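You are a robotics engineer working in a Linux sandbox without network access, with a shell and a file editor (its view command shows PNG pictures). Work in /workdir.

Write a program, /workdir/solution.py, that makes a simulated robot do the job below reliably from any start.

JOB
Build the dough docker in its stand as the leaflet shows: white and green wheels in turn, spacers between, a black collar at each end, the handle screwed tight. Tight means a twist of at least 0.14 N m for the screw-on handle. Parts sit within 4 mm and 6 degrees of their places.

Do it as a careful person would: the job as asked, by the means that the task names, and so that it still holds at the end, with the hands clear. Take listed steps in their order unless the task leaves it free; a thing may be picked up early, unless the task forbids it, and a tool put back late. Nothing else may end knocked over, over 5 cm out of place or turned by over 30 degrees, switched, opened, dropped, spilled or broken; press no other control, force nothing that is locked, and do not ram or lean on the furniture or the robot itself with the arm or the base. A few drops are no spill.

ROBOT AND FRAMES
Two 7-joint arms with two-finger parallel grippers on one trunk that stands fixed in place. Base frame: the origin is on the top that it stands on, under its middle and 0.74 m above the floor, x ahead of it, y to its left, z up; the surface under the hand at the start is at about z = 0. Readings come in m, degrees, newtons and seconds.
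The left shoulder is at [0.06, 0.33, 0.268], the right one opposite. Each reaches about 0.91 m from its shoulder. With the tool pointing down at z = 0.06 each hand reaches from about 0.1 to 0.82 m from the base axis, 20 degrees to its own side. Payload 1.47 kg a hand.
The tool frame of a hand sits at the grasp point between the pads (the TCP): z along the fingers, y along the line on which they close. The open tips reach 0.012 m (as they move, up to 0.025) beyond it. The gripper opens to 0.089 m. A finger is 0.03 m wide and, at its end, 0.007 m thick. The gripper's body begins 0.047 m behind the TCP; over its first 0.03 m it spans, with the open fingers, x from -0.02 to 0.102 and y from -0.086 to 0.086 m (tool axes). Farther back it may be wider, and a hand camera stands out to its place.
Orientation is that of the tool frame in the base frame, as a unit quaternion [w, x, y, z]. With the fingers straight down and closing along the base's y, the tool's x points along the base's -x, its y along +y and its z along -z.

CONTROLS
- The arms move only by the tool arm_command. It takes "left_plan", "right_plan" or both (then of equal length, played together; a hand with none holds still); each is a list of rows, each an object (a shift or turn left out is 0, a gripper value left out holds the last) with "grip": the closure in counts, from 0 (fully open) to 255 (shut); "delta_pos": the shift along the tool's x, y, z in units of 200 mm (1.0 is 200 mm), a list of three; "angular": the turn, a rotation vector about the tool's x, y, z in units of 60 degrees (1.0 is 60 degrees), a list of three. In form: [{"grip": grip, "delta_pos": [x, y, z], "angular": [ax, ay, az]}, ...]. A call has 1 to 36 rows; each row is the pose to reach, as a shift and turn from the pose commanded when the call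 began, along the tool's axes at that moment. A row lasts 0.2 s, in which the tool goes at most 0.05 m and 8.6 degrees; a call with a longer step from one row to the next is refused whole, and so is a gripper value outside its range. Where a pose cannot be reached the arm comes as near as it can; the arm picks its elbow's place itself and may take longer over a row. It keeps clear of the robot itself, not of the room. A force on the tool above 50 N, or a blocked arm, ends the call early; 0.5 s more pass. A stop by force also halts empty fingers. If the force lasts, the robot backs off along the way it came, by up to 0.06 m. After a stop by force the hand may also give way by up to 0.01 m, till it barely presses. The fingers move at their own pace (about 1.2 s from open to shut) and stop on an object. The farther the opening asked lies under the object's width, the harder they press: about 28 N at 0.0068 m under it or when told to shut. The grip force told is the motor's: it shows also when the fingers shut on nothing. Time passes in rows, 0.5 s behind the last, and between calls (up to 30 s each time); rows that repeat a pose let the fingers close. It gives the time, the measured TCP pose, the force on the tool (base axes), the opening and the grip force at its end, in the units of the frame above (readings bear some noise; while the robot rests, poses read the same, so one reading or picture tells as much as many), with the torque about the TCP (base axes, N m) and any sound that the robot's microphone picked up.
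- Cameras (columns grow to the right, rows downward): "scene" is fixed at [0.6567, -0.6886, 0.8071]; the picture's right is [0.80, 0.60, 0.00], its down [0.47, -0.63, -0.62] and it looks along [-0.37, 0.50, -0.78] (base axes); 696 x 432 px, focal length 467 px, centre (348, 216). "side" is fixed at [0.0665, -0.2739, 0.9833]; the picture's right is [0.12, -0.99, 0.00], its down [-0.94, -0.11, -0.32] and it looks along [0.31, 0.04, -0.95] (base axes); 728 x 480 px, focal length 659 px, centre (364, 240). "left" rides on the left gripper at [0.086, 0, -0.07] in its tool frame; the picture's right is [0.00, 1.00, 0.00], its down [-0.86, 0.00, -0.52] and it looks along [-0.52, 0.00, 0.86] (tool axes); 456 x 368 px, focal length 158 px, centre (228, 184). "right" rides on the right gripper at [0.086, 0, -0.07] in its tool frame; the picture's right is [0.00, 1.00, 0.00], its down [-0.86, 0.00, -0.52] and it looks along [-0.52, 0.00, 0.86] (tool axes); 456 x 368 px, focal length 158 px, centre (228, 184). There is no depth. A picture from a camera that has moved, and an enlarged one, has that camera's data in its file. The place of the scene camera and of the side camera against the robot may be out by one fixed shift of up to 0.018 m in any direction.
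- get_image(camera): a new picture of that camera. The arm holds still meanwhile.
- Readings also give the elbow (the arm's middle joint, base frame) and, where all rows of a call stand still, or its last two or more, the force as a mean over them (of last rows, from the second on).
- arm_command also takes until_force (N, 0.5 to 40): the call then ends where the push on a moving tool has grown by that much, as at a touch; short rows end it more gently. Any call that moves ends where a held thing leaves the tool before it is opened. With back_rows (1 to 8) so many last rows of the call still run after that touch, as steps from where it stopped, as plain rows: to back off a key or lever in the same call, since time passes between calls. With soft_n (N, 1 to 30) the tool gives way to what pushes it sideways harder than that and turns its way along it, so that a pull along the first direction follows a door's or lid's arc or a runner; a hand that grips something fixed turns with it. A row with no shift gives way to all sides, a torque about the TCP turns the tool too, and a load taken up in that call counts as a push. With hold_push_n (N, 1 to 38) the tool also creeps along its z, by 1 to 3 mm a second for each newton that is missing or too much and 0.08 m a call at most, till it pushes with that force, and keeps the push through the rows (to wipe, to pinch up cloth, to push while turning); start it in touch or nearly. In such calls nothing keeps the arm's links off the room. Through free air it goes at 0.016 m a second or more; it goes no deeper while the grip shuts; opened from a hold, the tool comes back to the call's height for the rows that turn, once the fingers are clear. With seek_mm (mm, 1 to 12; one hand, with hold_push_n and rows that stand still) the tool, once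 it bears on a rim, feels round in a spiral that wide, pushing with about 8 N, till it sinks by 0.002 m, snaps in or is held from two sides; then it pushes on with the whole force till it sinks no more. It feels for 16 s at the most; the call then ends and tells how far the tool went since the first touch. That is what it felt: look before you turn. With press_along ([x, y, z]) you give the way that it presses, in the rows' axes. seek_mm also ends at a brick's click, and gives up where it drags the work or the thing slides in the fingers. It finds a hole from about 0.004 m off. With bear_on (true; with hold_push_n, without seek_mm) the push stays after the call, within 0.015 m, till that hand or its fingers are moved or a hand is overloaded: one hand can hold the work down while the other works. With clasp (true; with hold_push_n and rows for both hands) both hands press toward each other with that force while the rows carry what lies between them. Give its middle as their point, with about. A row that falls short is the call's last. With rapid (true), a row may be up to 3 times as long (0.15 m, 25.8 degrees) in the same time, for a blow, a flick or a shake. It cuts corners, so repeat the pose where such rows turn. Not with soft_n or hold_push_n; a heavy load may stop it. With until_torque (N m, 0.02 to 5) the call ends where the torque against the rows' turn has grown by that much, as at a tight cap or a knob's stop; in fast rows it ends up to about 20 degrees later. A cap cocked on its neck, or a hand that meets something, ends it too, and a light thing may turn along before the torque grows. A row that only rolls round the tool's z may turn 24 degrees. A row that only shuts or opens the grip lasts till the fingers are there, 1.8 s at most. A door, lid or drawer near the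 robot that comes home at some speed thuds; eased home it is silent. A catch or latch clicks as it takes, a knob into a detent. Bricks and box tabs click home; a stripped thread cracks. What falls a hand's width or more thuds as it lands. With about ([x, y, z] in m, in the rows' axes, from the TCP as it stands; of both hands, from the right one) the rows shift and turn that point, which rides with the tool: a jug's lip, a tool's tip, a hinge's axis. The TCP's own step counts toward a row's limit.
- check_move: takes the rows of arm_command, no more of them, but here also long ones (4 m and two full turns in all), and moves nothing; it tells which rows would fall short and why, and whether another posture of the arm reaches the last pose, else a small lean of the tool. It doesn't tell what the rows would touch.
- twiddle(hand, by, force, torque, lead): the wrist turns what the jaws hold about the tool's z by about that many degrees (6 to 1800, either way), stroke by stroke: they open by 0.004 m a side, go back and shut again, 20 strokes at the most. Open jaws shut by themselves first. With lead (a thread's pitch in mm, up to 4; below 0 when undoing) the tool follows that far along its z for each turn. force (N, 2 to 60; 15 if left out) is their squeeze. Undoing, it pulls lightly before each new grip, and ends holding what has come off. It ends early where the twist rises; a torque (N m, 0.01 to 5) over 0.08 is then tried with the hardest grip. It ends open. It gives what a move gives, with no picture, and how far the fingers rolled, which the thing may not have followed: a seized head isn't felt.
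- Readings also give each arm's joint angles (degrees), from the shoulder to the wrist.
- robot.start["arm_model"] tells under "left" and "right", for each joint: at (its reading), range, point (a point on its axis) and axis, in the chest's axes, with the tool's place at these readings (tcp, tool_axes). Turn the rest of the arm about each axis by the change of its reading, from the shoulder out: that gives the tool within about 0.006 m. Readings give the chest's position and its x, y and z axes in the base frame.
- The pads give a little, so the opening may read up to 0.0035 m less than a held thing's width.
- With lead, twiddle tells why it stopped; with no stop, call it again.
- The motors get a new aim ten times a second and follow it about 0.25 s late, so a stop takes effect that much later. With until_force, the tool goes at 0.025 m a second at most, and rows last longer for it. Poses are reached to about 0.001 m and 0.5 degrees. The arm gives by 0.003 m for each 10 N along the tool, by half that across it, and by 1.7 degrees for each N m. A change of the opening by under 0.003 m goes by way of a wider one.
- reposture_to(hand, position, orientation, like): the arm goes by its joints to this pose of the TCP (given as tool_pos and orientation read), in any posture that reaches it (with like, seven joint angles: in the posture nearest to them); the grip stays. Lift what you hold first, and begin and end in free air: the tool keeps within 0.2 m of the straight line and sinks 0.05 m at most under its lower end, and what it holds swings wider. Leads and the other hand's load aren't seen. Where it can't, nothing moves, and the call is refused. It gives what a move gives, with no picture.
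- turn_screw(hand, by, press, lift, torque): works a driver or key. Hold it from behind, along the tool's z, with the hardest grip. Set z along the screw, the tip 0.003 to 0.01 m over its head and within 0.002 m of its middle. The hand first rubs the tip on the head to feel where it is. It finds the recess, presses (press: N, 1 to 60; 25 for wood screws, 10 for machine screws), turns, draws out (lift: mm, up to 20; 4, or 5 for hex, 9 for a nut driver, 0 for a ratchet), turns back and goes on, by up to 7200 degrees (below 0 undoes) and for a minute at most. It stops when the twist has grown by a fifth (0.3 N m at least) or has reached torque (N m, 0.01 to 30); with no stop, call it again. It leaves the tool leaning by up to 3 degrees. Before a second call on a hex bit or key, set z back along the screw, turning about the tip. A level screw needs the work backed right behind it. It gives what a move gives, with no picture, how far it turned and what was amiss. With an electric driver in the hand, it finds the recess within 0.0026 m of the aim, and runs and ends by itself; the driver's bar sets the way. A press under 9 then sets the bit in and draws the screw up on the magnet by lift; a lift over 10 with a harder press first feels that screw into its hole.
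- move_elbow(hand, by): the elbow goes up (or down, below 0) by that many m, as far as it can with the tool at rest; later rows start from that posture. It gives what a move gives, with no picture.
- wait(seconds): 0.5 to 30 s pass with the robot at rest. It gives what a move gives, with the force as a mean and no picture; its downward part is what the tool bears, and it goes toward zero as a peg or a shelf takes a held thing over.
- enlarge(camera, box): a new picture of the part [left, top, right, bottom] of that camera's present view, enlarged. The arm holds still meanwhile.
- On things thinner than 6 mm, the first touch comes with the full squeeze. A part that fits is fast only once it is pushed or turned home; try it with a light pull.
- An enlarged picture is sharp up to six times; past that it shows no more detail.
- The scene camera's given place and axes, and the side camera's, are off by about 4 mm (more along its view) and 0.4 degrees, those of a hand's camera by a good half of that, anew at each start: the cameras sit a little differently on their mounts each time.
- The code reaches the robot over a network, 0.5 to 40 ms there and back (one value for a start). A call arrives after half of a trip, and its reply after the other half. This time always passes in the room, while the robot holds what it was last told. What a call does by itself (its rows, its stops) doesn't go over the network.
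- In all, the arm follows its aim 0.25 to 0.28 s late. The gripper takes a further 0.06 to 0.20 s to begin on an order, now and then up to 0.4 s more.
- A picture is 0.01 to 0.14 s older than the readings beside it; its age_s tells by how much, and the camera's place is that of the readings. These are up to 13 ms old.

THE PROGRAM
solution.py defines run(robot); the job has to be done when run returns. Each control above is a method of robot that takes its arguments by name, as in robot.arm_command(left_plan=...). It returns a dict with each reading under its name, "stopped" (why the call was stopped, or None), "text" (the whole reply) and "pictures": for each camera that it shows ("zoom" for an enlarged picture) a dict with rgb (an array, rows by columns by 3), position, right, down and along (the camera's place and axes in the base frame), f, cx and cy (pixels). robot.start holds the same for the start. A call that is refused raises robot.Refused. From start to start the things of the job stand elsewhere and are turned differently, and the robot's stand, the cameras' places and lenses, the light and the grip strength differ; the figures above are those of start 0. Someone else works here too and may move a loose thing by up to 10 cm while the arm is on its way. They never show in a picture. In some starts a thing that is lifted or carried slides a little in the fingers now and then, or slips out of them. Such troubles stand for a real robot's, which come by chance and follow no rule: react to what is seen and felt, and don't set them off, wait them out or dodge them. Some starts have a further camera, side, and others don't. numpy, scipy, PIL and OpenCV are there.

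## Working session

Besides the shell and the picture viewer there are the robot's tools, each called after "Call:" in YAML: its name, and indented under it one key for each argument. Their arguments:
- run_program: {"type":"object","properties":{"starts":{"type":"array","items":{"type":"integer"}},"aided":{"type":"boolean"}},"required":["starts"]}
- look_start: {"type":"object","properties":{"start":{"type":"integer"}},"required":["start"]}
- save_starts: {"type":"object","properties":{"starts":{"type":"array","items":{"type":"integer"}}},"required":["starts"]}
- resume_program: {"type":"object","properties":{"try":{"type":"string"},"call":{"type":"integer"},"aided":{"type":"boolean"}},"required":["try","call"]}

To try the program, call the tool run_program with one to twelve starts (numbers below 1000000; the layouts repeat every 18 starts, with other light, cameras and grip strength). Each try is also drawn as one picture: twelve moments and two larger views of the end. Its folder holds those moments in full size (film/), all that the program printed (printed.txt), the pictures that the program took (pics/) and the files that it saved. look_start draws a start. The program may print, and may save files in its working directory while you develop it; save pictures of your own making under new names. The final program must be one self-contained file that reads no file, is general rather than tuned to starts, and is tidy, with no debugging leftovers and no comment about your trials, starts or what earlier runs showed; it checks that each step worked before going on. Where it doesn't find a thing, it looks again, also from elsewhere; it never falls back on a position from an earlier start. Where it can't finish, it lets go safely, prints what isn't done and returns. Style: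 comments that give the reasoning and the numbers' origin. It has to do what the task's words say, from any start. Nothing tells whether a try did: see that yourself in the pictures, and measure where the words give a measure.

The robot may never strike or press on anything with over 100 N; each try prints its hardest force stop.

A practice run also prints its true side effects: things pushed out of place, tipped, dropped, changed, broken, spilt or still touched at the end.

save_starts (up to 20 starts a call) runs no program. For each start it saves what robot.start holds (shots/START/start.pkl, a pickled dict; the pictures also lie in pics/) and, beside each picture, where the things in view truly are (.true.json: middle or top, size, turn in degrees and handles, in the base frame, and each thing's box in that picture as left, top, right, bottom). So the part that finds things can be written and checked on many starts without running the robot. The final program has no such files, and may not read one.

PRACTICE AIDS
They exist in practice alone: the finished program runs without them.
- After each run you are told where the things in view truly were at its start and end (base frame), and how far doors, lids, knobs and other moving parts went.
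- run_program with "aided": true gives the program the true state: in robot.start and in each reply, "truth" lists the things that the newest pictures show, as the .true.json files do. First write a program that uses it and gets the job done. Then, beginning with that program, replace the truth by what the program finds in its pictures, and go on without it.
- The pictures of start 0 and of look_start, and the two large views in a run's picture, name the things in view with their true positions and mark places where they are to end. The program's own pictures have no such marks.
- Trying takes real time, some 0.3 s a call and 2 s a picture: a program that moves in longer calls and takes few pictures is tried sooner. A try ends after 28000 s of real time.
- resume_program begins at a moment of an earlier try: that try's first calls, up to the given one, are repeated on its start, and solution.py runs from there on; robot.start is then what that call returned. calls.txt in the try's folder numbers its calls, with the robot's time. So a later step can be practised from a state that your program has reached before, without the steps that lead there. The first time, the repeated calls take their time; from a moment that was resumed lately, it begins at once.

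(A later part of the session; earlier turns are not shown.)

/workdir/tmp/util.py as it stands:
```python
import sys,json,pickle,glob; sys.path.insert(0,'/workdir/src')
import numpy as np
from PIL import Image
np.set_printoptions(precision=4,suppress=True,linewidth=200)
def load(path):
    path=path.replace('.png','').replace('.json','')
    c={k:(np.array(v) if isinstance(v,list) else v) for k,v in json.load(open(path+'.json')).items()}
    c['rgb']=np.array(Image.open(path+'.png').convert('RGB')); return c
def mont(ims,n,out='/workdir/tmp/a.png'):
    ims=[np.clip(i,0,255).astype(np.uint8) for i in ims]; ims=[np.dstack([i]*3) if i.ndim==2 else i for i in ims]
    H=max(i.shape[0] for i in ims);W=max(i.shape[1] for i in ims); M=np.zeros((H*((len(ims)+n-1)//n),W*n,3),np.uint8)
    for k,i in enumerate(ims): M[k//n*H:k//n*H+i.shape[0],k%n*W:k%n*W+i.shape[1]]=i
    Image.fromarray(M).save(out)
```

```bash
cd /workdir; cat mk.sh; wc -l src/*; cat src/a_base.py src/b_arm.py
```

```text
#!/bin/bash
cd /workdir; cat src/a_base.py src/b_arm.py src/c_find.py src/d_fit.py src/e_bench.py src/f_job.py "$@" > solution.py; python3 -m py_compile solution.py; rm -rf __pycache__
   97 src/a_base.py
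  199 src/b_arm.py
  126 src/c_find.py
  138 src/d_fit.py
  110 src/e_bench.py
  418 src/f_job.py
   24 src/x_collect.py
   63 src/z_dev.py
 1175 total
import cv2
import numpy as np
from scipy.optimize import least_squares
from scipy.spatial.transform import Rotation

UP = np.array([0.0, 0.0, 1.0])


def unit(v):
    return np.asarray(v, float) / np.linalg.norm(v)


def heading(deg):
    return np.array([np.cos(np.radians(deg)), np.sin(np.radians(deg))])


def bearing(v):
    return float(np.degrees(np.arctan2(v[1], v[0])))


def wrap(deg, period=360.0):
    return (deg + period / 2) % period - period / 2


def at(xy, z):
    return np.array([xy[0], xy[1], z], float)


def tool_axes(yaw, lean=0.0):
    """Fingers down, turned by yaw about the vertical; lean tips the wrist toward the camera's side."""
    return (Rotation.from_euler("z", yaw, degrees=True)
            * Rotation.from_euler("y", 180 - lean, degrees=True)).as_matrix()


def project(pic, points):
    """Pixels (array indices) of points in the base frame."""
    q = np.asarray(points, float) - pic["position"]
    depth = np.maximum(q @ pic["along"], 1e-3)
    return np.stack([pic["cx"] - 0.5 + pic["f"] * (q @ pic["right"]) / depth,
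                     pic["cy"] - 0.5 + pic["f"] * (q @ pic["down"]) / depth], -1)


def sight(pic, uv):
    """Unit direction from the camera through a pixel."""
    return unit(pic["along"] + pic["right"] * (uv[0] + 0.5 - pic["cx"]) / pic["f"]
                + pic["down"] * (uv[1] + 0.5 - pic["cy"]) / pic["f"])


def sample(pic, points):
    """Colours at a 2-D array of points, and which of them lie inside the picture."""
    uv = project(pic, points).astype(np.float32)
    rows, cols = pic["rgb"].shape[:2]
    seen = (uv[..., 0] >= 0) & (uv[..., 0] <= cols - 1) & (uv[..., 1] >= 0) & (uv[..., 1] <= rows - 1)
    rgb = cv2.remap(pic["rgb"].astype(np.float32), uv[..., 0], uv[..., 1], cv2.INTER_LINEAR,
                    borderMode=cv2.BORDER_REPLICATE)
    return rgb, seen


def plan_grid(middle, half, z, step):
    """Points of a level square; the first index runs along x, the second along y."""
    n = int(round(half / step))
    ticks = np.arange(-n, n + 1) * step
    x, y = np.meshgrid(middle[0] + ticks, middle[1] + ticks, indexing="ij")
    return np.stack([x, y, np.full_like(x, z)], -1)


def ring_mean(image, inner, outer, step):
    """Mean of a plan image over a ring round each of its points."""
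    n = int(np.ceil(outer / step))
    r = np.hypot(*np.mgrid[-n:n + 1, -n:n + 1]) * step
    kernel = ((r >= inner) & (r <= outer)).astype(np.float32)
    return cv2.filter2D(image.astype(np.float32), -1, kernel / kernel.sum(), borderType=cv2.BORDER_CONSTANT)


def chroma(rgb):
    """log(R/G), log(G/B) and log brightness: the first two don't depend on the exposure."""
    log = np.log(rgb + 4.0)
    return log[..., 0] - log[..., 1], log[..., 1] - log[..., 2], np.log(rgb.mean(-1) + 4.0)


def find_boards(pictures):
    """Middles of the two wooden boards, by the votes of all the pictures."""
    step = 0.005
    grid = plan_grid((0.4, 0.0), 0.8, 0.012, step)
    votes = np.zeros(grid.shape[:2], np.float32)
    for pic in pictures:
        rgb, seen = sample(pic, grid)
        red, yellow, _ = chroma(rgb)
        votes += seen & (yellow > 0.27) & (red < 0.45)
    cover = ring_mean(np.minimum(votes, 2), 0, 0.11, step)
    boards = []
    for _ in range(2):
        i = np.unravel_index(cover.argmax(), cover.shape)
        if cover[i] > 0.2:
            boards.append(grid[i][:2])
        cover[np.linalg.norm(grid - grid[i], axis=-1) < 0.23] = 0
    return boards


# ---------------------------------------------------------------- one arm and its camera

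class Trouble(Exception):
    """A step did not work; the text says which."""


def rotation(quaternion):
    w, x, y, z = quaternion
    return Rotation.from_quat([x, y, z, w]).as_matrix()


def angle_between(axes, other):
    return float(np.degrees(Rotation.from_matrix(axes.T @ other).magnitude()))


def finger_length(opening):
    """How far the tips reach past the TCP: 0.012 m when open, up to 0.025 as the links swing in."""
    return float(np.interp(opening, [0.02, 0.04, 0.055, 0.075, 0.089], [0.0245, 0.0232, 0.021, 0.0165, 0.012]))


class Arm:
    """Moves count from the measured pose, so each one also takes out what the last one was off by."""

    def __init__(self, robot, name, readings):
        self.robot, self.name, self.readings = robot, name, readings
        model = readings["arm_model"][name]
        chest = np.array(readings["chest position"])
        self.zero, self.limits = np.array(model["at"]), np.array(model["range"])
        self.points = chest + np.vstack([model["point"], model["tcp"]])
        self.directions = np.vstack([model["axis"], self.axes.T])
        self.shoulder = self.points[0, :2]
        pic = readings["pictures"][name]
        self.lens = {"f": pic["f"], "cx": pic["cx"], "cy": pic["cy"], "size": pic["rgb"].shape[1::-1]}
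        self.camera_shift = np.zeros(3)       # the camera's true place less its told one, in tool axes
        self.tip = None                       # the axle's tip as this arm measures it
        self.cast = np.zeros(2)
        self.parked = False
        self.reply = {}

    def read(self, what):
        return self.readings[f"{self.name}_{what}"]

    def note(self, reply):
        self.readings.update(reply)
        self.reply = reply

    @property
    def pos(self):
        return np.array(self.read("tool_pos"))

    @property
    def axes(self):
        return rotation(self.read("orientation"))

    @property
    def yaw(self):
        return bearing(self.axes[:, 1]) - 90

    @property
    def lean(self):
        return float(np.degrees(np.arcsin(-self.axes[2, 0])))

    def azimuth(self, point):
        return bearing(point[:2] - self.shoulder)

    def radius(self, point):
        return float(np.linalg.norm(point[:2] - self.shoulder))

    def links(self, angles):
        """For many postures: the seven joints' points and the TCP; their axes and the tool's three."""
        points = np.tile(self.points, (len(angles), 1, 1))
        directions = np.tile(self.directions, (len(angles), 1, 1))
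        for j in range(7):
            turn = Rotation.from_rotvec(directions[:, j] * np.radians(angles[:, j:j + 1] - self.zero[j]))
            turn = turn.as_matrix().transpose(0, 2, 1)
            points[:, j + 1:] = points[:, j:j + 1] + (points[:, j + 1:] - points[:, j:j + 1]) @ turn
            directions[:, j + 1:] = directions[:, j + 1:] @ turn
        return points, directions

    def postures(self, tcps, axes):
        """Joint angles, the joints' points and whether each pose is reached, with the third joint at 0.

        That keeps the elbow upright over the shoulder; left alone it drifts out toward pole and walls.
        """
        tcps, axes = np.array(tcps), np.array(axes)
        sign = np.sign(self.directions[0, 2])
        azimuth = np.array([self.azimuth(p) for p in tcps])
        roll = (np.degrees(np.arctan2(axes[:, 1, 1], axes[:, 0, 1])) - 90 - azimuth) % 360
        angles = np.tile([0.0, -10, 0, 125, 0, 60, 0], (len(tcps), 1))
        angles[:, 0], angles[:, 6] = sign * azimuth, sign * (180 - roll)
        for _ in range(14):                                        # damped Newton steps
            points, directions = self.links(angles)
            twist = Rotation.from_matrix(axes @ directions[:, 7:]).as_rotvec()
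            error = np.hstack([tcps - points[:, 7], 0.2 * twist])
            rates = np.dstack([np.cross(directions[:, :7], points[:, 7:] - points[:, :7]), 0.2 * directions[:, :7]])
            rates[:, 2] = 0
            step = rates @ np.linalg.solve(rates.transpose(0, 2, 1) @ rates + 1e-4 * np.eye(6), error[..., None])
            angles += np.clip(np.degrees(step[..., 0]), -25, 25)
        within = ((angles > self.limits[:, 0] + 3) & (angles < self.limits[:, 1] - 3)).all(1)
        bent = angles[:, 3] > 38                                   # the arm is straight at 23 degrees
        within &= np.abs(angles[:, 6]) < 168
        return angles, points, within & bent & (np.linalg.norm(error, axis=1) < 0.001)

    def reposture(self, point, axes):
        """A joint move into the upright posture. False if the robot refuses it."""
        angles, _, reached = self.postures([point], [axes])
        if not reached[0]:
            return False
        x, y, z, w = Rotation.from_matrix(axes).as_quat()
        try:
            self.note(self.robot.reposture_to(hand=self.name, position=list(map(float, point)),
                                              orientation=[w, x, y, z], like=angles[0].tolist()))
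        except self.robot.Refused:
            return False
        if self.reply["stopped"]:
            raise Trouble(f"a move ended early ({self.reply['stopped']})")
        return True

    def fly(self, point, axes):
        """Go through free air to a pose. Joint moves want more room from the pole than straight ones do."""
        def glide(point, axes):
            return self.can_reach(point, axes) and self.line(point, axes)

        if not self.reposture(point, axes):
            middle = (self.pos + point) / 2
            if not self.reposture(middle, axes) and glide(middle, self.axes):
                self.reposture(middle, axes)
            if not self.reposture(point, axes):
                glide(point, axes)
        if np.linalg.norm(self.pos - point) > 0.015 or angle_between(self.axes, axes) > 5:
            raise Trouble("the arm finds no way to a pose")

    def rows(self, point, axes, pace, turn_pace):
        shift = self.axes.T @ (point - self.pos)
        turn = Rotation.from_matrix(self.axes.T @ axes).as_rotvec(degrees=True)
        count = int(np.ceil(max(np.linalg.norm(shift) / pace, np.linalg.norm(turn) / turn_pace, 1)))
        return [{"delta_pos": (shift * t / 0.2).tolist(), "angular": (turn * t / 60).tolist()}
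                for t in np.arange(1, count + 1) / count]

    def command(self, rows, **options):
        self.note(self.robot.arm_command(**{f"{self.name}_plan": rows}, **options))
        return not self.reply["stopped"] and "out of reach" not in self.reply["text"]

    def line(self, point, axes=None, pace=0.04, **options):
        """A straight move, in rows within the limits of 0.05 m and 8.6 degrees. False if it ends early."""
        return self.command(self.rows(point, self.axes if axes is None else axes, pace, 8.0), **options)

    def swing(self, centre, degrees, **options):
        """Turn the hand about an upright line through a point, anticlockwise from above."""
        count, axes = int(np.ceil(abs(degrees) / 8)), self.axes
        rows = [{"angular": (axes[2] * degrees * t / 60).tolist()} for t in np.arange(1, count + 1) / count]
        return self.command(rows, about=(axes.T @ (at(centre, self.pos[2]) - self.pos)).tolist(), **options)

    def roll(self, degrees, pace, **options):
        """Turn the upright hand about its own axis, anticlockwise from above."""
        count = max(int(np.ceil(abs(degrees) / pace)), 1)
        return self.command([{"angular": [0, 0, -degrees * t / 60]} for t in np.arange(1, count + 1) / count], **options)

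    def can_reach(self, point, axes):
        rows = self.rows(point, axes, 0.08, 30.0)
        return "fall short" not in self.robot.check_move(**{f"{self.name}_plan": rows})["text"]

    def settle(self, point, axes, within=0.0008):
        """Moves end up to 3 mm off, which the readings show: go again until the pose is met."""
        for _ in range(5):
            if np.linalg.norm((point - self.pos) * (1, 1, 0.4)) < within and angle_between(self.axes, axes) < 0.7:
                return
            if not self.line(point, axes):
                raise Trouble(f"a move ended early ({self.reply['stopped']})")

    def fold(self, azimuth):
        """Stand high over the arm's own foot; hand and elbow then keep within 0.24 m of it, short of any wall."""
        side = 90 if (self.yaw - self.azimuth(self.pos)) % 360 < 180 else 270
        return at(self.shoulder + 0.16 * heading(azimuth), 0.56), tool_axes(azimuth + side)

    def rise(self, z):
        if self.pos[2] < z - 0.005:
            self.line(at(self.pos, z))

    def open_to(self, width):
        self.command([{"grip": int(np.clip(round(255 * (1 - width / 0.0895)), 0, 255))}])

    def look(self, point, half):
        """An enlarged picture of what lies within half of a point, with the camera's true place."""
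        axes = self.axes
        camera = {"position": self.pos + axes @ (0.086, 0, -0.07), "right": axes[:, 1],
                  "down": axes @ (-0.856, 0, -0.517), "along": axes @ (-0.517, 0, 0.856), **self.lens}
        uv = project(camera, [point + at(half * heading(a), 0) for a in range(0, 360, 30)])
        size = np.array(self.lens["size"])
        low = np.clip(np.floor(uv.min(0)), 0, size - 24)
        high = np.clip(np.ceil(uv.max(0)), low + 24, size)
        pic = dict(self.robot.enlarge(camera=self.name, box=[int(v) for v in (*low, *high)])["pictures"]["zoom"])
        for key in ("position", "right", "down", "along"):
            pic[key] = np.array(pic[key], float)
        pic["position"] = pic["position"] + axes @ self.camera_shift
        pic["cast"] = self.cast
        return pic
```

```bash
cd /workdir; cat src/e_bench.py src/z_dev.py tmp/dev.py
```

```text
# ---------------------------------------------------------------- what stands where, and how to get at it

SEAT_Z, TIP_Z = 0.080, 0.239             # the axle's shoulder for the first collar; its end
HOVER_Z = 0.32                           # TCP height for travel: a held handle clears the axle by 0.025 m
LEANS = (0, 10, -10, -20, -30, -40)          # toward the camera only a little: it would see the part edge on


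class Part:
    """A loose part: the middle of its top face and, if known, the bearing of a pin or a flat."""

    def __init__(self, kind, top, score=1.0, spin=None):
        self.kind, self.top, self.score, self.spin = kind, top, score, spin
        if kind == "handle":
            self.width, self.height, self.pitch = 2 * HANDLE_HALF, HANDLE_LENGTH, 90.0
        else:
            outer, _, self.height, pins = RINGS[kind]
            self.width, self.pitch = 2 * outer, 360.0 / pins if pins else None

    @property
    def opening(self):
        return self.width + 0.018

    def yaws(self):
        """Tool yaws that put each pad on a flat of the handle or on two pins of a wheel."""
        if self.pitch is None or self.spin is None:
            return np.arange(0, 360, 15.0)
        return self.spin + np.arange(0, 360, self.pitch) + (0 if self.kind == "handle" else 90 + self.pitch / 2)

    def grasp(self, axes):
        """The TCP for a grip. The tips end 2.5 mm under a ring on its peg, or 2 mm over what it lies on."""
        if self.kind == "handle":
            return self.top - (0, 0, 0.02)
        bottom = self.top[2] - self.height
        lowest = bottom - 0.0025 if abs(bottom - PEG_Z) < 0.003 else bottom + 0.002
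        lowest += 0.012 * abs(axes[2, 0])                       # a leaning finger's corner hangs lower
        past = (self.top[2] - self.height / 2 - lowest) / -axes[2, 2]
        return self.top - (0, 0, self.height / 2) - axes[:, 2] * (finger_length(self.width) - past)


def hand_balls(opening):
    """The hand as balls (x, y, z, radius) in tool axes, after the data sheet and the scene pictures."""
    balls = [(0.086, 0, -0.07, 0.021), (0.06, 0, -0.105, 0.012), (-0.058, 0, -0.10, 0.032),
             (0, 0, -0.07, 0.024), (0, 0, -0.11, 0.045), (0, 0, -0.16, 0.048), (0, 0, -0.21, 0.05)]
    for side in (-1, 1):
        y = side * opening / 2
        balls += [(x, y + side * 0.004, finger_length(opening) - 0.004, 0.005) for x in (-0.011, 0, 0.011)]
        balls += [(0, y + side * 0.008, -0.005, 0.015), (0, y + side * 0.02, -0.04, 0.02),
                  (0, side * 0.045, -0.075, 0.026)]
    return np.array(balls)


class Bench:
    """The stand, the leaflet and the loose parts as last seen, and the clearance of poses among them."""

    def __init__(self, arms):
        self.arms = arms
        self.stand = self.back = self.leaflet = None            # back: from the stand toward the leaflet
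        self.stack_z = SEAT_Z
        self.parts = []

    def posts(self, arm, spare):
        """Upright obstacles as rows of (x, y, radius, top, the gap wanted)."""
        posts = [(0, 0, 0.05, 0.06, 0.008)] + [(x, 0, 0.027, 0.11, 0.008) for x in (-0.06, 0, 0.05)]   # trunk
        posts += [(*other.shoulder, 0.06, 0.33, 0.015) if other is arm else (*other.shoulder, 0.08, 0.9, 0.03)
                  for other in self.arms]
        if self.stand is not None:
            posts += [(*self.stand, radius, top, 0.02) for radius, top in
                      ((0.005, TIP_Z), (0.028, self.stack_z), (0.035, 0.045))]
        posts += [(*part.top[:2], 0.016 if part.kind == "handle" else part.width / 2, part.top[2],
                   0.02 if part.kind == "handle" else 0.008) for part in self.parts if part is not spare]
        return np.array(posts)

    def clearance(self, arm, tcps, axes, opening, spare=None):
        """For each pose the least gap, as a share of the gap wanted and at most 1; -1 if out of reach."""
        tcps, axes = np.array(tcps), np.array(axes)
        _, joints, reached = arm.postures(tcps, axes)
        hand = hand_balls(opening)
        wrist, elbow = joints[:, 4:5], joints[:, 3:4]
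        forearm = wrist + np.array([0, 0.25, 0.5, 1])[:, None] * (elbow - wrist)
        middles = np.concatenate([tcps[:, None] + hand[:, :3] @ axes.transpose(0, 2, 1), forearm], 1)
        radii = np.r_[hand[:, 3], 0.052, 0.055, 0.055, 0.075]
        x, y, radius, top, wanted = self.posts(arm, spare).T
        aside = np.maximum(np.hypot(middles[..., :1] - x, middles[..., 1:2] - y) - radius, 0)
        gaps = [((np.hypot(aside, np.maximum(middles[..., 2:] - top, 0)) - radii[:, None]) / wanted).min(2)]
        mast = np.linalg.norm(np.cross(middles - (0, 0, 0.1), unit([-0.26, 0, 1])), axis=-1)   # it leans back
        gaps.append((mast - 0.018 - radii) / 0.03)
        if self.leaflet is not None:                             # it leans 30 degrees, up to a wall 0.15 m behind
            ahead = self.leaflet - (middles[..., :2] - self.stand) @ self.back
            gaps.append((np.minimum(0.866 * ahead + 0.5 * middles[..., 2], ahead + 0.15) - radii) / 0.025)
        return np.where(reached, np.clip(np.min(gaps, (0, 2)), -1, 1), -1)

    def rank(self, arm, poses, opening, spare=None):
        """Poses (TCP, axes) that the arm can come down to from above, as (merit, TCP, axes), the best first."""
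        tcps, axes = np.array([p for p, _ in poses]), np.array([a for _, a in poses])
        above = np.array([at(p, max(p[2], HOVER_Z)) for p in tcps])
        clear = np.minimum(self.clearance(arm, tcps, axes, opening, spare),
                           self.clearance(arm, above, axes, opening, spare))
        angles, joints, _ = arm.postures(above, axes)
        lean = np.degrees(np.arccos(np.clip(-axes[:, 2, 2], -1, 1)))
        elbow_out = np.linalg.norm(joints[:, 3, :2] - arm.shoulder, axis=1) * (angles[:, 1] < 0)
        merit = (clear - lean / 100 - 0.05 * (axes[:, 2, 0] < -0.01) - (angles[:, 6] / 150) ** 2 * 0.2
                 - np.maximum(elbow_out - 0.19, 0) * 5)          # a wall may stand 0.25 m behind the shoulder
        return [(merit[i], tcps[i], axes[i]) for i in np.argsort(-merit) if clear[i] > 0.1]

    def grips(self, arm, part):
        leans = LEANS[:1] if part.kind == "handle" else LEANS
        frames = [tool_axes(yaw, lean) for yaw in part.yaws() for lean in leans]
        return self.rank(arm, [(part.grasp(axes), axes) for axes in frames], part.opening, part)


# ---- development only
import time, pickle, copy
np.set_printoptions(precision=4, suppress=True, linewidth=200)
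_calls = [0]; _pics = [0]
import builtins
_log = open('log.txt', 'w')
def print(*a):
    builtins.print(*a, file=_log, flush=True)
    if str(a[0]).startswith(('Trying', 'Not done', 'Done', 'ring height')): builtins.print(_calls[0], *a)
_fit = fit
def fit(pic, point, *a, **k):
    t0 = time.time(); r = _fit(pic, point, *a, **k)
    print('   fit', r[0], 'd', ((r[0] - point) * 1000).round(1), 'spin %.1f' % r[1], 'tilt %.1f' % np.degrees(np.arccos(min(1, r[2][2]))), 'score %.2f' % r[3], '%.1fs' % (time.time() - t0))
    return r
_h = height_on_axle
def height_on_axle(pic, tip, top):
    z = _h(pic, tip, top); print('   ring top', z, 'expected', top[2]); return z
class _Robot:
    def __init__(s, r): s.r = r; s.start = r.start; s.Refused = r.Refused
    def __getattr__(s, n):
        def call(**k):
            try: r = getattr(s.r, n)(**k)
            except s.Refused as e: print('REFUSED', n, e); raise
            _calls[0] += 1
            h = k.get('hand') or k.get('camera') or ('left' if 'left_plan' in k else 'right')
            ex = [l for l in r['text'].split('\n') if not l.startswith(('t:', 'left_', 'right_', 'chest', 'left joints allow', 'right joints allow'))]
            if n in ('enlarge', 'get_image'): _pics[0] += 1; print(_calls[0], n, h, 'pic#%d' % _pics[0])
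            elif n == 'check_move': print(_calls[0], n, r['text'][:200])
            else: print(_calls[0], n[:9], h[0], r['t'], r[h + '_tool_pos'], 'F', r[h + '_contact_force'], 'T', r[h + '_torque'][2], 'w', r[h + '_opening'], r[h + '_joint angles'] if n[0] == 'r' else '', ex or '')
            return r
        return call
def _dump(job):
    d = {k: v for k, v in vars(job).items() if k not in ('robot', 'arms', 'bench', 'working', 'held', 'grip', 'failed')}
    return dict(job=d, working=job.working.name, arms=[{k: v for k, v in vars(a).items() if k not in ('robot', 'readings', 'reply')} for a in job.arms],
                bench={k: v for k, v in vars(job.bench).items() if k not in ('arms', 'parts')}, parts=[vars(p) for p in job.bench.parts])
def _load(robot, st):
    def new(cls, d, **k):
        o = cls.__new__(cls); o.__dict__.update(d, **k); return o
    rd = dict(robot.start)
    arms = [new(Arm, a, robot=robot, readings=rd, reply={}) for a in st['arms']]
    bench = new(Bench, st['bench'], arms=arms, parts=[new(Part, p) for p in st['parts']])
    return new(Job, st['job'], robot=robot, arms=arms, bench=bench, held=None, grip=None, failed=[], working=[a for a in arms if a.name == st['working']][0])
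def _wrap(cls, name):
    f = getattr(cls, name)
    def g(self, *a, **k):
        print('>>', name, *[getattr(x, 'kind', getattr(x, 'name', x)) for x in a if not isinstance(x, list) and (not isinstance(x, np.ndarray) or x.size < 4)])
        if name in ('pick', 'tighten'):
            pickle.dump(_dump(self), open('state_%d.pkl' % _calls[0], 'wb'))
        try: r = f(self, *a, **k)
        except Trouble as e: print('!! TROUBLE', name, e); raise
        if name == 'calibrate': print('   tip', a[0].tip, 'shift', a[0].camera_shift * 1000)
        if name == 'take_stock': print('   stock', ' '.join('%s%.2f' % (p.kind[0], p.score) for p in self.bench.parts))
        if name == 'survey': print('   stand', self.bench.stand, self.bench.back, self.bench.leaflet)
        if name == 'plan' and r: g_ = self.grip; print('   plan', g_[0].name, g_[1], 'roll %.0f' % ((bearing(g_[2][:, 1]) - 90 - g_[0].azimuth(g_[1])) % 360), 'lean %.0f' % np.degrees(np.arcsin(-g_[2][2, 0])))
        return r
    setattr(cls, name, g)
for _n in ('survey', 'calibrate', 'take_stock', 'pick', 'plan', 'carry_to_axle', 'thread', 'enter', 'screw_on', 'park', 'tighten', 'back_off'):
    if hasattr(Job, _n): _wrap(Job, _n)
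_run = run
def run(robot):
    _run(_Robot(robot))
from util import *
import os
exec(''.join(open(f'/workdir/src/{n}.py').read() for n in('a_base','b_arm','c_find','d_fit','e_bench','f_job')))
_z=open('/workdir/src/z_dev.py').read(); exec(_z[_z.index('def _dump'):_z.index('def _wrap')])
class R:
    def __init__(s,k): s.start=pickle.load(open(f'/workdir/shots/{k%18}/start.pkl','rb'))
def state(run,call):
    fs=sorted(glob.glob(f'/workdir/runs/{run}/state_*.pkl'),key=lambda f:int(f.split('_')[-1][:-4]))
    f=[f for f in fs if int(f.split('_')[-1][:-4])<=call][-1]
    return _load(R(int(run.split('start')[1])),pickle.load(open(f,'rb')))
```

```bash
cd /workdir; cat src/f_job.py
```

```text
# ---------------------------------------------------------------- the job

ORDER = ["collar", "white"] + ["spacer", "green", "spacer", "white"] * 3 + ["collar"]       # from the leaflet
PITCH = 0.00125                          # of an 8 mm thread
HANDLE_SEAT_Z = 0.2265                   # the handle's foot when it is screwed home
SEATED = 0.33                            # N m: over twice the 0.14 asked, and past the 0.23 of the thread's last degrees


def upright_frame(arm):
    """Level axes whose y runs along the line on which the fingers close."""
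    return Rotation.from_euler("z", arm.yaw, degrees=True).as_matrix()


def measure(pic, part, frame, reach, depth=0.0, tilt=0.0):
    """Fit a part's outline near its supposed place: (top, spin, axis, agreement)."""
    yaw = bearing(frame[:, 0])
    options = {"frame": frame, "tilt": tilt}
    if part.kind == "handle":
        facing = bearing((pic["position"] - part.top) @ frame)
        known = part.spin is not None
        top, spin, axis, score = fit(pic, part.top, ferrule_outline(), handle_outline(),
                                     facing + (wrap(part.spin - yaw - facing, 90) if known else 0),
                                     reach, depth, 4 if known else 44, **options)
        return top, spin + yaw, axis, score
    outline = ring_outline(part.kind)
    top, spin, axis, score = fit(pic, part.top, outline, reach=reach, depth=depth, **options)
    if part.pitch:
        top, spin, axis, score = fit(pic, top, outline, pin_outline(part.kind), 0.0, 0.001, min(depth, 0.003),
                                     part.pitch / 2, **options)
    return top, spin + yaw, axis, score


def height_on_axle(pic, tip, top):
    """Where the line of sight through a fitted point passes the axle."""
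    view = top - pic["position"]
    return top[2] + (tip - top)[:2] @ view[:2] / (view[:2] @ view[:2]) * view[2]


def holds(arm, part):
    """The pads give by up to 3.5 mm, and two pins a side make a wheel 1.5 mm narrower."""
    return -0.005 < arm.read("opening") - part.width < 0.003


class Job:
    def __init__(self, robot):
        self.robot = robot
        readings = dict(robot.start)
        self.arms = [Arm(robot, name, readings) for name in ("left", "right")]
        self.bench = Bench(self.arms)
        self.boards = []
        self.working = self.held = self.grip = None
        self.failed = []                                         # grips (arm, TCP, axes) that came to nothing
        self.to_do = ORDER + ["handle"]

    # ------------------------------------------------------------ getting about and looking

    def park(self, arm, work):
        """Fold an arm up, and turn it so that neither hand nor elbow points at the work or the pole."""
        def room(azimuth):
            hand, elbow = arm.shoulder + 0.16 * heading(azimuth), arm.shoulder - 0.13 * heading(azimuth)
            gaps = [np.linalg.norm(end - place[:2]) for end in (hand, elbow) for place in work]
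            return min(*gaps, np.linalg.norm(hand - (-0.14, 0)) + 0.15) - abs(azimuth) / 4000

        arm.rise(HOVER_Z)
        if not arm.parked:
            arm.fly(*arm.fold(arm.azimuth(arm.pos)))
            arm.parked = True
        for azimuth in sorted(range(-165, 166, 15), key=room, reverse=True):
            if abs(azimuth - arm.azimuth(arm.pos)) < 5 or arm.reposture(*arm.fold(azimuth)):
                break

    def use(self, arm, work):
        """Clear the other arm out of the way of these places, and get this one ready."""
        if arm is not self.working or arm is not self.arms[0]:
            self.park(*(other for other in self.arms if other is not arm), work)
        self.working = arm
        if arm.parked:
            arm.fly(*arm.fold(arm.azimuth(self.bench.stand)))
            arm.parked = False
        arm.rise(HOVER_Z)
        if arm.tip is None and self.bench.stand is not None:
            self.hover(arm, self.bench.stand, 0.42)
            arm.cast = colour_cast(arm.look(at(self.bench.stand, 0), 0.42))
            self.calibrate(arm)

    def hover(self, arm, xy, z, yaws=range(0, 360, 30)):
        """Go over a point, or as near to that as the arm comes freely."""
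        places = [xy] + [xy + far * heading(a) for far in (0.07, 0.14) for a in range(0, 360, 45)]
        ranked = self.bench.rank(arm, [(at(p, z), tool_axes(yaw)) for p in places for yaw in yaws], 0.089)
        arm.rise(HOVER_Z)
        for _, tcp, axes in sorted(ranked, key=lambda r: 3 * np.linalg.norm(r[1][:2] - xy) - r[0])[:12]:
            if arm.reposture(tcp, axes):
                return
        if not ranked:
            raise Trouble("there is no place to look from")
        arm.fly(*ranked[0][1:])

    def take_stock(self, arm, middle, half):
        """Look at a square of the bench and put what is there in place of what was thought to be."""
        bench = self.bench
        pic = arm.look(at(middle, 0.03), 1.3 * half + 0.02)

        def behind(part, xy, radius, top):
            sights = np.linspace(part.top, pic["position"], 120)
            return ((np.linalg.norm(sights[:, :2] - xy[:2], axis=1) < radius) & (sights[:, 2] < top)).any()

        def hidden(part):
            return behind(part, bench.stand, 0.035, bench.stack_z + 0.02)

        def plausible(part):
            offset = part.top[:2] - bench.stand
            return (part.score > 0.5 and not hidden(part) and np.linalg.norm(part.top[:2]) > 0.07
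                    and (bench.leaflet is None or offset @ bench.back < bench.leaflet))

        fresh = [Part("handle", top, score) for top, score in spot_handles(pic, middle, half, PEG_Z)]
        for kind, (_, _, thick, _) in RINGS.items():
            fresh += [Part(kind, top, score) for top, score in spot_rings(pic, kind, middle, half, PEG_Z + thick)]
        fresh = list(filter(plausible, fresh))
        # Spacers and handle are both reddish wood: where one patch passes for both, the better match stands.
        for handle in [part for part in fresh if part.kind == "handle"]:
            rivals = [part for part in fresh if part.kind == "spacer" and behind(part, handle.top, 0.02, handle.top[2])]
            losers = [handle] if any(rival.score > handle.score for rival in rivals) else rivals
            fresh = [part for part in fresh if part not in losers]
        kept = [part for part in bench.parts if hidden(part) or np.abs(part.top[:2] - middle[:2]).max() > half - 0.015]
        bench.parts = fresh + [old for old in kept if not any(
            new.kind == old.kind and np.linalg.norm(new.top - old.top) < 0.025 for new in fresh)]
        return pic

    def survey(self):
        """Find the boards in the first pictures, then the stand between them and the leaflet behind."""
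        bench = self.bench
        self.boards = find_boards(self.robot.start["pictures"].values())
        if len(self.boards) < 2:
            raise Trouble("the two boards of parts were not found")
        middle = np.mean(self.boards, 0)
        self.arms.sort(key=lambda arm: arm.radius(middle))
        arm = self.arms[0]
        back = heading(bearing(self.boards[0] - self.boards[1]) + 90)
        back *= np.sign(back @ (middle - arm.shoulder))
        self.use(arm, self.boards)
        for aside in (0, -40, 40):
            self.hover(arm, middle + 0.05 * back, 0.42, [bearing(-back) + aside])
            pic = arm.look(at(middle, 0), 0.42)
            arm.cast = pic["cast"] = colour_cast(pic)
            stand = spot_stand(pic, middle, 0.15)
            if stand is not None:
                bench.stand = stand[0]
                bench.back = max(map(heading, stand[1] + 90 * np.arange(4)), key=lambda way: way @ back)
                bench.leaflet = spot_leaflet(pic, bench.stand, bench.back)
                if bench.leaflet is not None:
                    break
        if bench.stand is None:
            raise Trouble("the stand was not found")
        self.calibrate(arm)
        for board in self.boards:
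            self.hover(arm, board, HOVER_Z)
            self.take_stock(arm, board, 0.17)

    def calibrate(self, arm):
        """See the axle's tip from several sides: that gives its place and the camera's true one on the hand."""
        bench, views = self.bench, []
        guess = at(bench.stand, TIP_Z)

        def misses(x):
            return np.concatenate([np.cross(at(x, TIP_Z) - camera - axes @ x[2:], way) for camera, axes, way in views])

        for roll in (100, 260, 180, 60, 300):
            axes = tool_axes(arm.azimuth(guess) + roll)
            tcps = [guess - axes @ (x, 0, 0.038) for x in (-0.02, 0.035)]
            tcps = [tcp for _, tcp, _ in bench.rank(arm, [(tcp, axes) for tcp in tcps], 0.089)]
            if not tcps or not arm.reposture(at(tcps[0], HOVER_Z), axes):
                continue
            for tcp in tcps:
                arm.line(tcp, axes)
                pic = arm.look(guess - (0, 0, 0.008), 0.035)
                point, _, _, score = fit(pic, guess, tip_outline(), reach=0.012)
                if score > 0.2:
                    views.append((pic["position"], arm.axes, unit(point - pic["position"])))
            arm.rise(HOVER_Z)
            if len(views) >= 4:
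                x = least_squares(lambda x: np.r_[misses(x), 0.02 * x[2:]] / 0.0003, np.r_[guess[:2], 0, 0, 0],
                                  loss="cauchy", x_scale=0.001).x
                if (np.linalg.norm(misses(x).reshape(-1, 3), axis=1) < 0.0005).sum() >= 4:
                    arm.tip, arm.camera_shift = at(x, TIP_Z), x[2:]
                    bench.stand = x[:2]
                    return
        raise Trouble("the axle's tip could not be measured")

    # ------------------------------------------------------------ picking a part up

    def failures(self, part):
        return sum(np.linalg.norm(part.top[:2] - tcp[:2]) < 0.025 for _, tcp, _ in self.failed)

    def candidates(self, kind):
        """Clearly seen parts first, and of those the nearest to the axle, while the stack is still low."""
        return sorted((part for part in self.bench.parts if part.kind == kind),
                      key=lambda part: np.linalg.norm(part.top[:2] - self.bench.stand)
                      + max(0.8 - part.score, 0) + 0.2 * self.failures(part))

    def choose(self, kind):
        """A part and a grip for it. If none is known, look over the boards again and then all round the stand."""
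        bench = self.bench
        around = [bench.stand + 0.22 * heading(bearing(bench.back) + a) for a in (180, 120, 240, 60, 300)]
        for place in [None] + self.boards + around:
            if place is not None:
                self.use(self.arms[0], self.boards)
                self.hover(self.working, place, HOVER_Z)
                self.take_stock(self.working, place, 0.2)
            for part in self.candidates(kind):
                if self.plan(part, self.arms):
                    return part
        raise Trouble(f"no {kind} was found within reach")

    def plan(self, part, arms):
        """Set the best grip, if there is one. Changing arms, turning the hand and repeating a failure all cost."""
        options = []
        for arm in arms:
            axle = at(self.bench.stand, HOVER_Z)
            if arm is self.arms[0] or arm.postures([axle], [tool_axes(arm.azimuth(axle) + 180)])[2][0]:
                for merit, tcp, axes in self.bench.grips(arm, part):
                    repeats = sum(arm is other and np.linalg.norm(tcp - place) < 0.025 and angle_between(axes, way) < 20
                                  for other, place, way in self.failed)
                    cost = 0.8 * (arm is not self.arms[0]) + angle_between(arm.axes, axes) / 1000 + 0.5 * repeats
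                    options.append((merit - cost, arm, tcp, axes))
        self.grip = max(options, key=lambda option: option[0])[1:] if options else None
        return self.grip is not None

    def pick(self, kind):
        """Find a part again from right above it and from close by, grip it and lift it."""
        bench = self.bench
        part = self.choose(kind)
        arm, tcp, axes = self.grip
        self.use(arm, self.boards if arm is self.arms[0] else [part.top, bench.stand])
        arm.fly(at(tcp, HOVER_Z), axes)
        arm.open_to(part.opening)
        pic = self.take_stock(arm, part.top, 0.13)
        near = [p for p in bench.parts if p.kind == kind and np.linalg.norm(p.top - part.top) < 0.025]
        if not near:
            raise Trouble(f"the {kind} is no longer where it was")
        part = max(near, key=lambda p: p.score)
        part.top, part.spin, _, _ = measure(pic, part, np.eye(3), 0.01)
        if not self.plan(part, [arm]):
            raise Trouble(f"there is no room for the hand at the {kind}")
        _, tcp, axes = self.grip
        if angle_between(arm.axes, axes) > 20:
            arm.fly(at(tcp, HOVER_Z), axes)
        if not arm.can_reach(tcp, axes):
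            raise Trouble(f"the {kind} is out of reach")
        above = UP * (0.05 if kind == "handle" else 0.035)
        if not (arm.line(at(tcp, 0.135), axes) and arm.line(tcp + above, axes, until_force=8)):
            raise Trouble(f"the hand met something on its way down to the {kind}")

        # The part may rest on its peg, on a board or on the table: only one of these fits its size in the picture.
        sight_line = (part.top - pic["position"]) / (part.top - pic["position"])[2]
        pic = arm.look(part.top - (0, 0, 0.4 * part.height), 0.03 + 0.5 * max(part.width, part.height))
        rests = [Part(kind, part.top + sight_line * (z - PEG_Z), spin=part.spin) for z in (PEG_Z, BOARD_Z, 0)]
        part.top, part.spin, _, score = max((measure(pic, rest, np.eye(3), 0.005) for rest in rests),
                                            key=lambda found: found[3])
        if score < 0.35:
            raise Trouble(f"the {kind} is no longer where it was")
        yaw = min(part.yaws(), key=lambda y: abs(wrap(y - arm.yaw))) if part.pitch else arm.yaw
        axes = tool_axes(yaw, round(arm.lean, -1))
        tcp = part.grasp(axes)
        arm.settle(tcp + above, axes, 0.0012)
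        if not arm.line(tcp, axes, until_force=8):
            raise Trouble(f"a finger met something beside the {kind}")
        arm.command([{"grip": 255}])
        self.check_hold(arm, part)
        bench.parts.remove(part)
        part.top = arm.axes.T @ (part.top - arm.pos)             # from here on in tool axes
        self.held, self.grip = part, None
        arm.line(arm.pos + 0.025 * UP, pace=0.0125)              # slowly, till it is off its peg
        arm.rise(HOVER_Z)
        self.check_hold(arm, part)

    def check_hold(self, arm, part):
        if not holds(arm, part):
            raise Trouble(f"the {part.kind} is not in the hand")

    # ------------------------------------------------------------ putting it on the axle

    def carry_to_axle(self, arm, part):
        """Bring a held part over the tip and see how it sits in the hand. Gives axes that hold it straight."""
        bench = self.bench
        in_line = bearing(bench.back) + 90                       # the leaflet has a pin of each wheel this way
        if part.kind == "handle":
            yaws = [arm.azimuth(arm.tip) + 180]
        else:
            yaws = Part(part.kind, None, spin=in_line).yaws()
        over = arm.tip + (0, 0, part.height + 0.01)
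        frames = [tool_axes(yaw, arm.lean) for yaw in yaws]
        ranked = bench.rank(arm, [(over - axes @ part.top, axes) for axes in frames], part.width)
        if not ranked:
            raise Trouble("the axle is out of reach")
        _, tcp, axes = ranked[0]
        arm.fly(at(tcp, HOVER_Z), axes)
        self.check_hold(arm, part)
        seen = Part(part.kind, arm.pos + arm.axes @ part.top, spin=arm.yaw)
        pic = arm.look(seen.top - (0, 0, 0.5 * part.height), 0.02 + 0.5 * max(part.width, part.height))
        top, spin, axis, score = measure(pic, seen, upright_frame(arm), 0.008, depth=0.012, tilt=8)
        if score < 0.36:                                         # it may have slid far
            top, spin, axis, score = measure(pic, seen, upright_frame(arm), 0.016, depth=0.018, tilt=32)
        if score < 0.25:
            raise Trouble(f"the {part.kind} was not seen in the hand")
        part.top = arm.axes.T @ (top - arm.pos)
        tilt = np.degrees(np.arcsin(axis[:2] @ heading(arm.yaw)))
        turn = wrap(in_line - spin, part.pitch) if part.kind in ("white", "green") else 0
        return tool_axes(arm.yaw + turn, arm.lean + (tilt if abs(tilt) > 2.5 else 0))

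    def enter(self, arm, part, depth):
        """Lower a held part slowly on to the axle's tip; if it lands on its rim, feel for the hole."""
        def sunk():
            return TIP_Z - (arm.pos + arm.axes @ part.top)[2] + part.height

        axes = self.carry_to_axle(arm, part)
        start = arm.tip + (0, 0, part.height + 0.004) - axes @ part.top
        arm.line(start + 0.002 * UP, axes)
        arm.settle(start, axes)
        if not arm.line(start - (0.004 + depth) * UP, axes, pace=0.0025, until_force=4) and sunk() < 0.0025:
            arm.command([{}], hold_push_n=8, seek_mm=5, press_along=(-arm.axes[2]).tolist())
        self.check_hold(arm, part)
        if sunk() < 0.0025:
            raise Trouble(f"the {part.kind} did not go on the axle")
        return start, axes

    def thread(self, arm, part):
        """Lead a ring down the axle as far as the palm or the stack allows, and let it slide home."""
        bench = self.bench
        start, axes = self.enter(arm, part, 0.006)
        hang = max(finger_length(part.width) * -axes[2, 2] + 0.015 * abs(axes[2, 0]), start[2] - TIP_Z - 0.004)
        palm = TIP_Z - (0.042 + (arm.tip - start)[:2] @ axes[:2, 2]) / -axes[2, 2]     # the palm is 0.047 back
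        arm.line(at(start, max(bench.stack_z + hang + 0.002, palm)), axes, until_force=8)
        if holds(arm, part) and (arm.pos + arm.axes @ part.top)[2] > TIP_Z - 0.002:
            raise Trouble(f"the {part.kind} sticks on the axle's tip")
        arm.open_to(part.opening)
        self.held = None
        seat = at(arm.tip, bench.stack_z + part.height)
        pic = arm.look(seat, 0.05)
        top, _, _, score = fit(pic, seat, ring_outline(part.kind, threaded=True), reach=0.004)
        arm.rise(HOVER_Z)
        if abs(height_on_axle(pic, arm.tip, top) - seat[2]) > 0.0035 or score < 0.25:
            print("ring height off", height_on_axle(pic, arm.tip, top) - seat[2], score)
        bench.stack_z = seat[2]

    def screw_on(self, arm, part):
        """A quarter turn as the handle was picked up starts the thread; after that it stays on by itself."""
        self.enter(arm, part, 0.010)
        arm.swing(arm.tip, -90, until_torque=0.1)
        self.check_hold(arm, part)
        self.held = None
        self.tighten(arm, part)
        seated = Part("handle", at(arm.tip, HANDLE_SEAT_Z + part.height), spin=arm.yaw)
        arm.rise(HOVER_Z + 0.02)
        pic = arm.look(seated.top - (0, 0, 0.5 * part.height), 0.06)
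        top, _, _, score = measure(pic, seated, np.eye(3), 0.005)
        print("Done handle", height_on_axle(pic, arm.tip, top) - seated.top[2], score)

    def tighten(self, arm, part):
        """Run the handle down in half turns till it stiffens, then ease it on to its seat."""
        z = (arm.pos + arm.axes @ part.top)[2] - 0.02
        for _ in range(24):
            arm.open_to(0.044)
            arm.roll(90 * round((arm.azimuth(arm.tip) + 270 - arm.yaw) % 360 / 90), 24)
            arm.settle(at(arm.tip, z), tool_axes(arm.yaw), 0.0012)
            arm.command([{"grip": 255}])
            self.check_hold(arm, part)
            z -= PITCH / 2
            if not arm.roll(-180, 24, until_torque=0.08):
                for _ in range(16):                              # such a stop turns the hand back by up to 15 degrees
                    arm.command([{"angular": [0, 0, 2 / 60]}] * 2)
                    if arm.read("torque")[2] > SEATED:
                        arm.open_to(0.06)
                        return
        raise Trouble("the handle does not get tight")

    # ------------------------------------------------------------ the whole

    def back_off(self):
        """Keep what is still held, let go of anything else, and go up."""
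        arm = self.working
        if self.grip is not None:
            self.failed.append(self.grip)
        self.grip = None
        if self.held is not None and not holds(arm, self.held):
            self.held = None
        if self.held is None and arm.read("finger_force") > 5:
            arm.open_to(max(arm.read("opening") + 0.018, 0.04))
        arm.rise(HOVER_Z)

    def fit_part(self, kind):
        """Pick up a part and fit it; after a mishap, look again and have another go."""
        for _ in range(10):
            try:
                if self.held is None:
                    self.pick(kind)
                (self.screw_on if kind == "handle" else self.thread)(self.working, self.held)
                return
            except Trouble as trouble:
                print(f"Trying again: {trouble}.")
                self.back_off()
        raise Trouble(f"the {kind} could not be fitted")

    def build(self):
        self.survey()
        while self.to_do:
            self.fit_part(self.to_do[0])
            self.to_do.pop(0)
        self.working.rise(0.4)


def run(robot):
    job = Job(robot)
    try:
        job.build()
    except Trouble as trouble:
        print(f"Not done: {trouble}. Still to be fitted: {', '.join(job.to_do)}.")
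```

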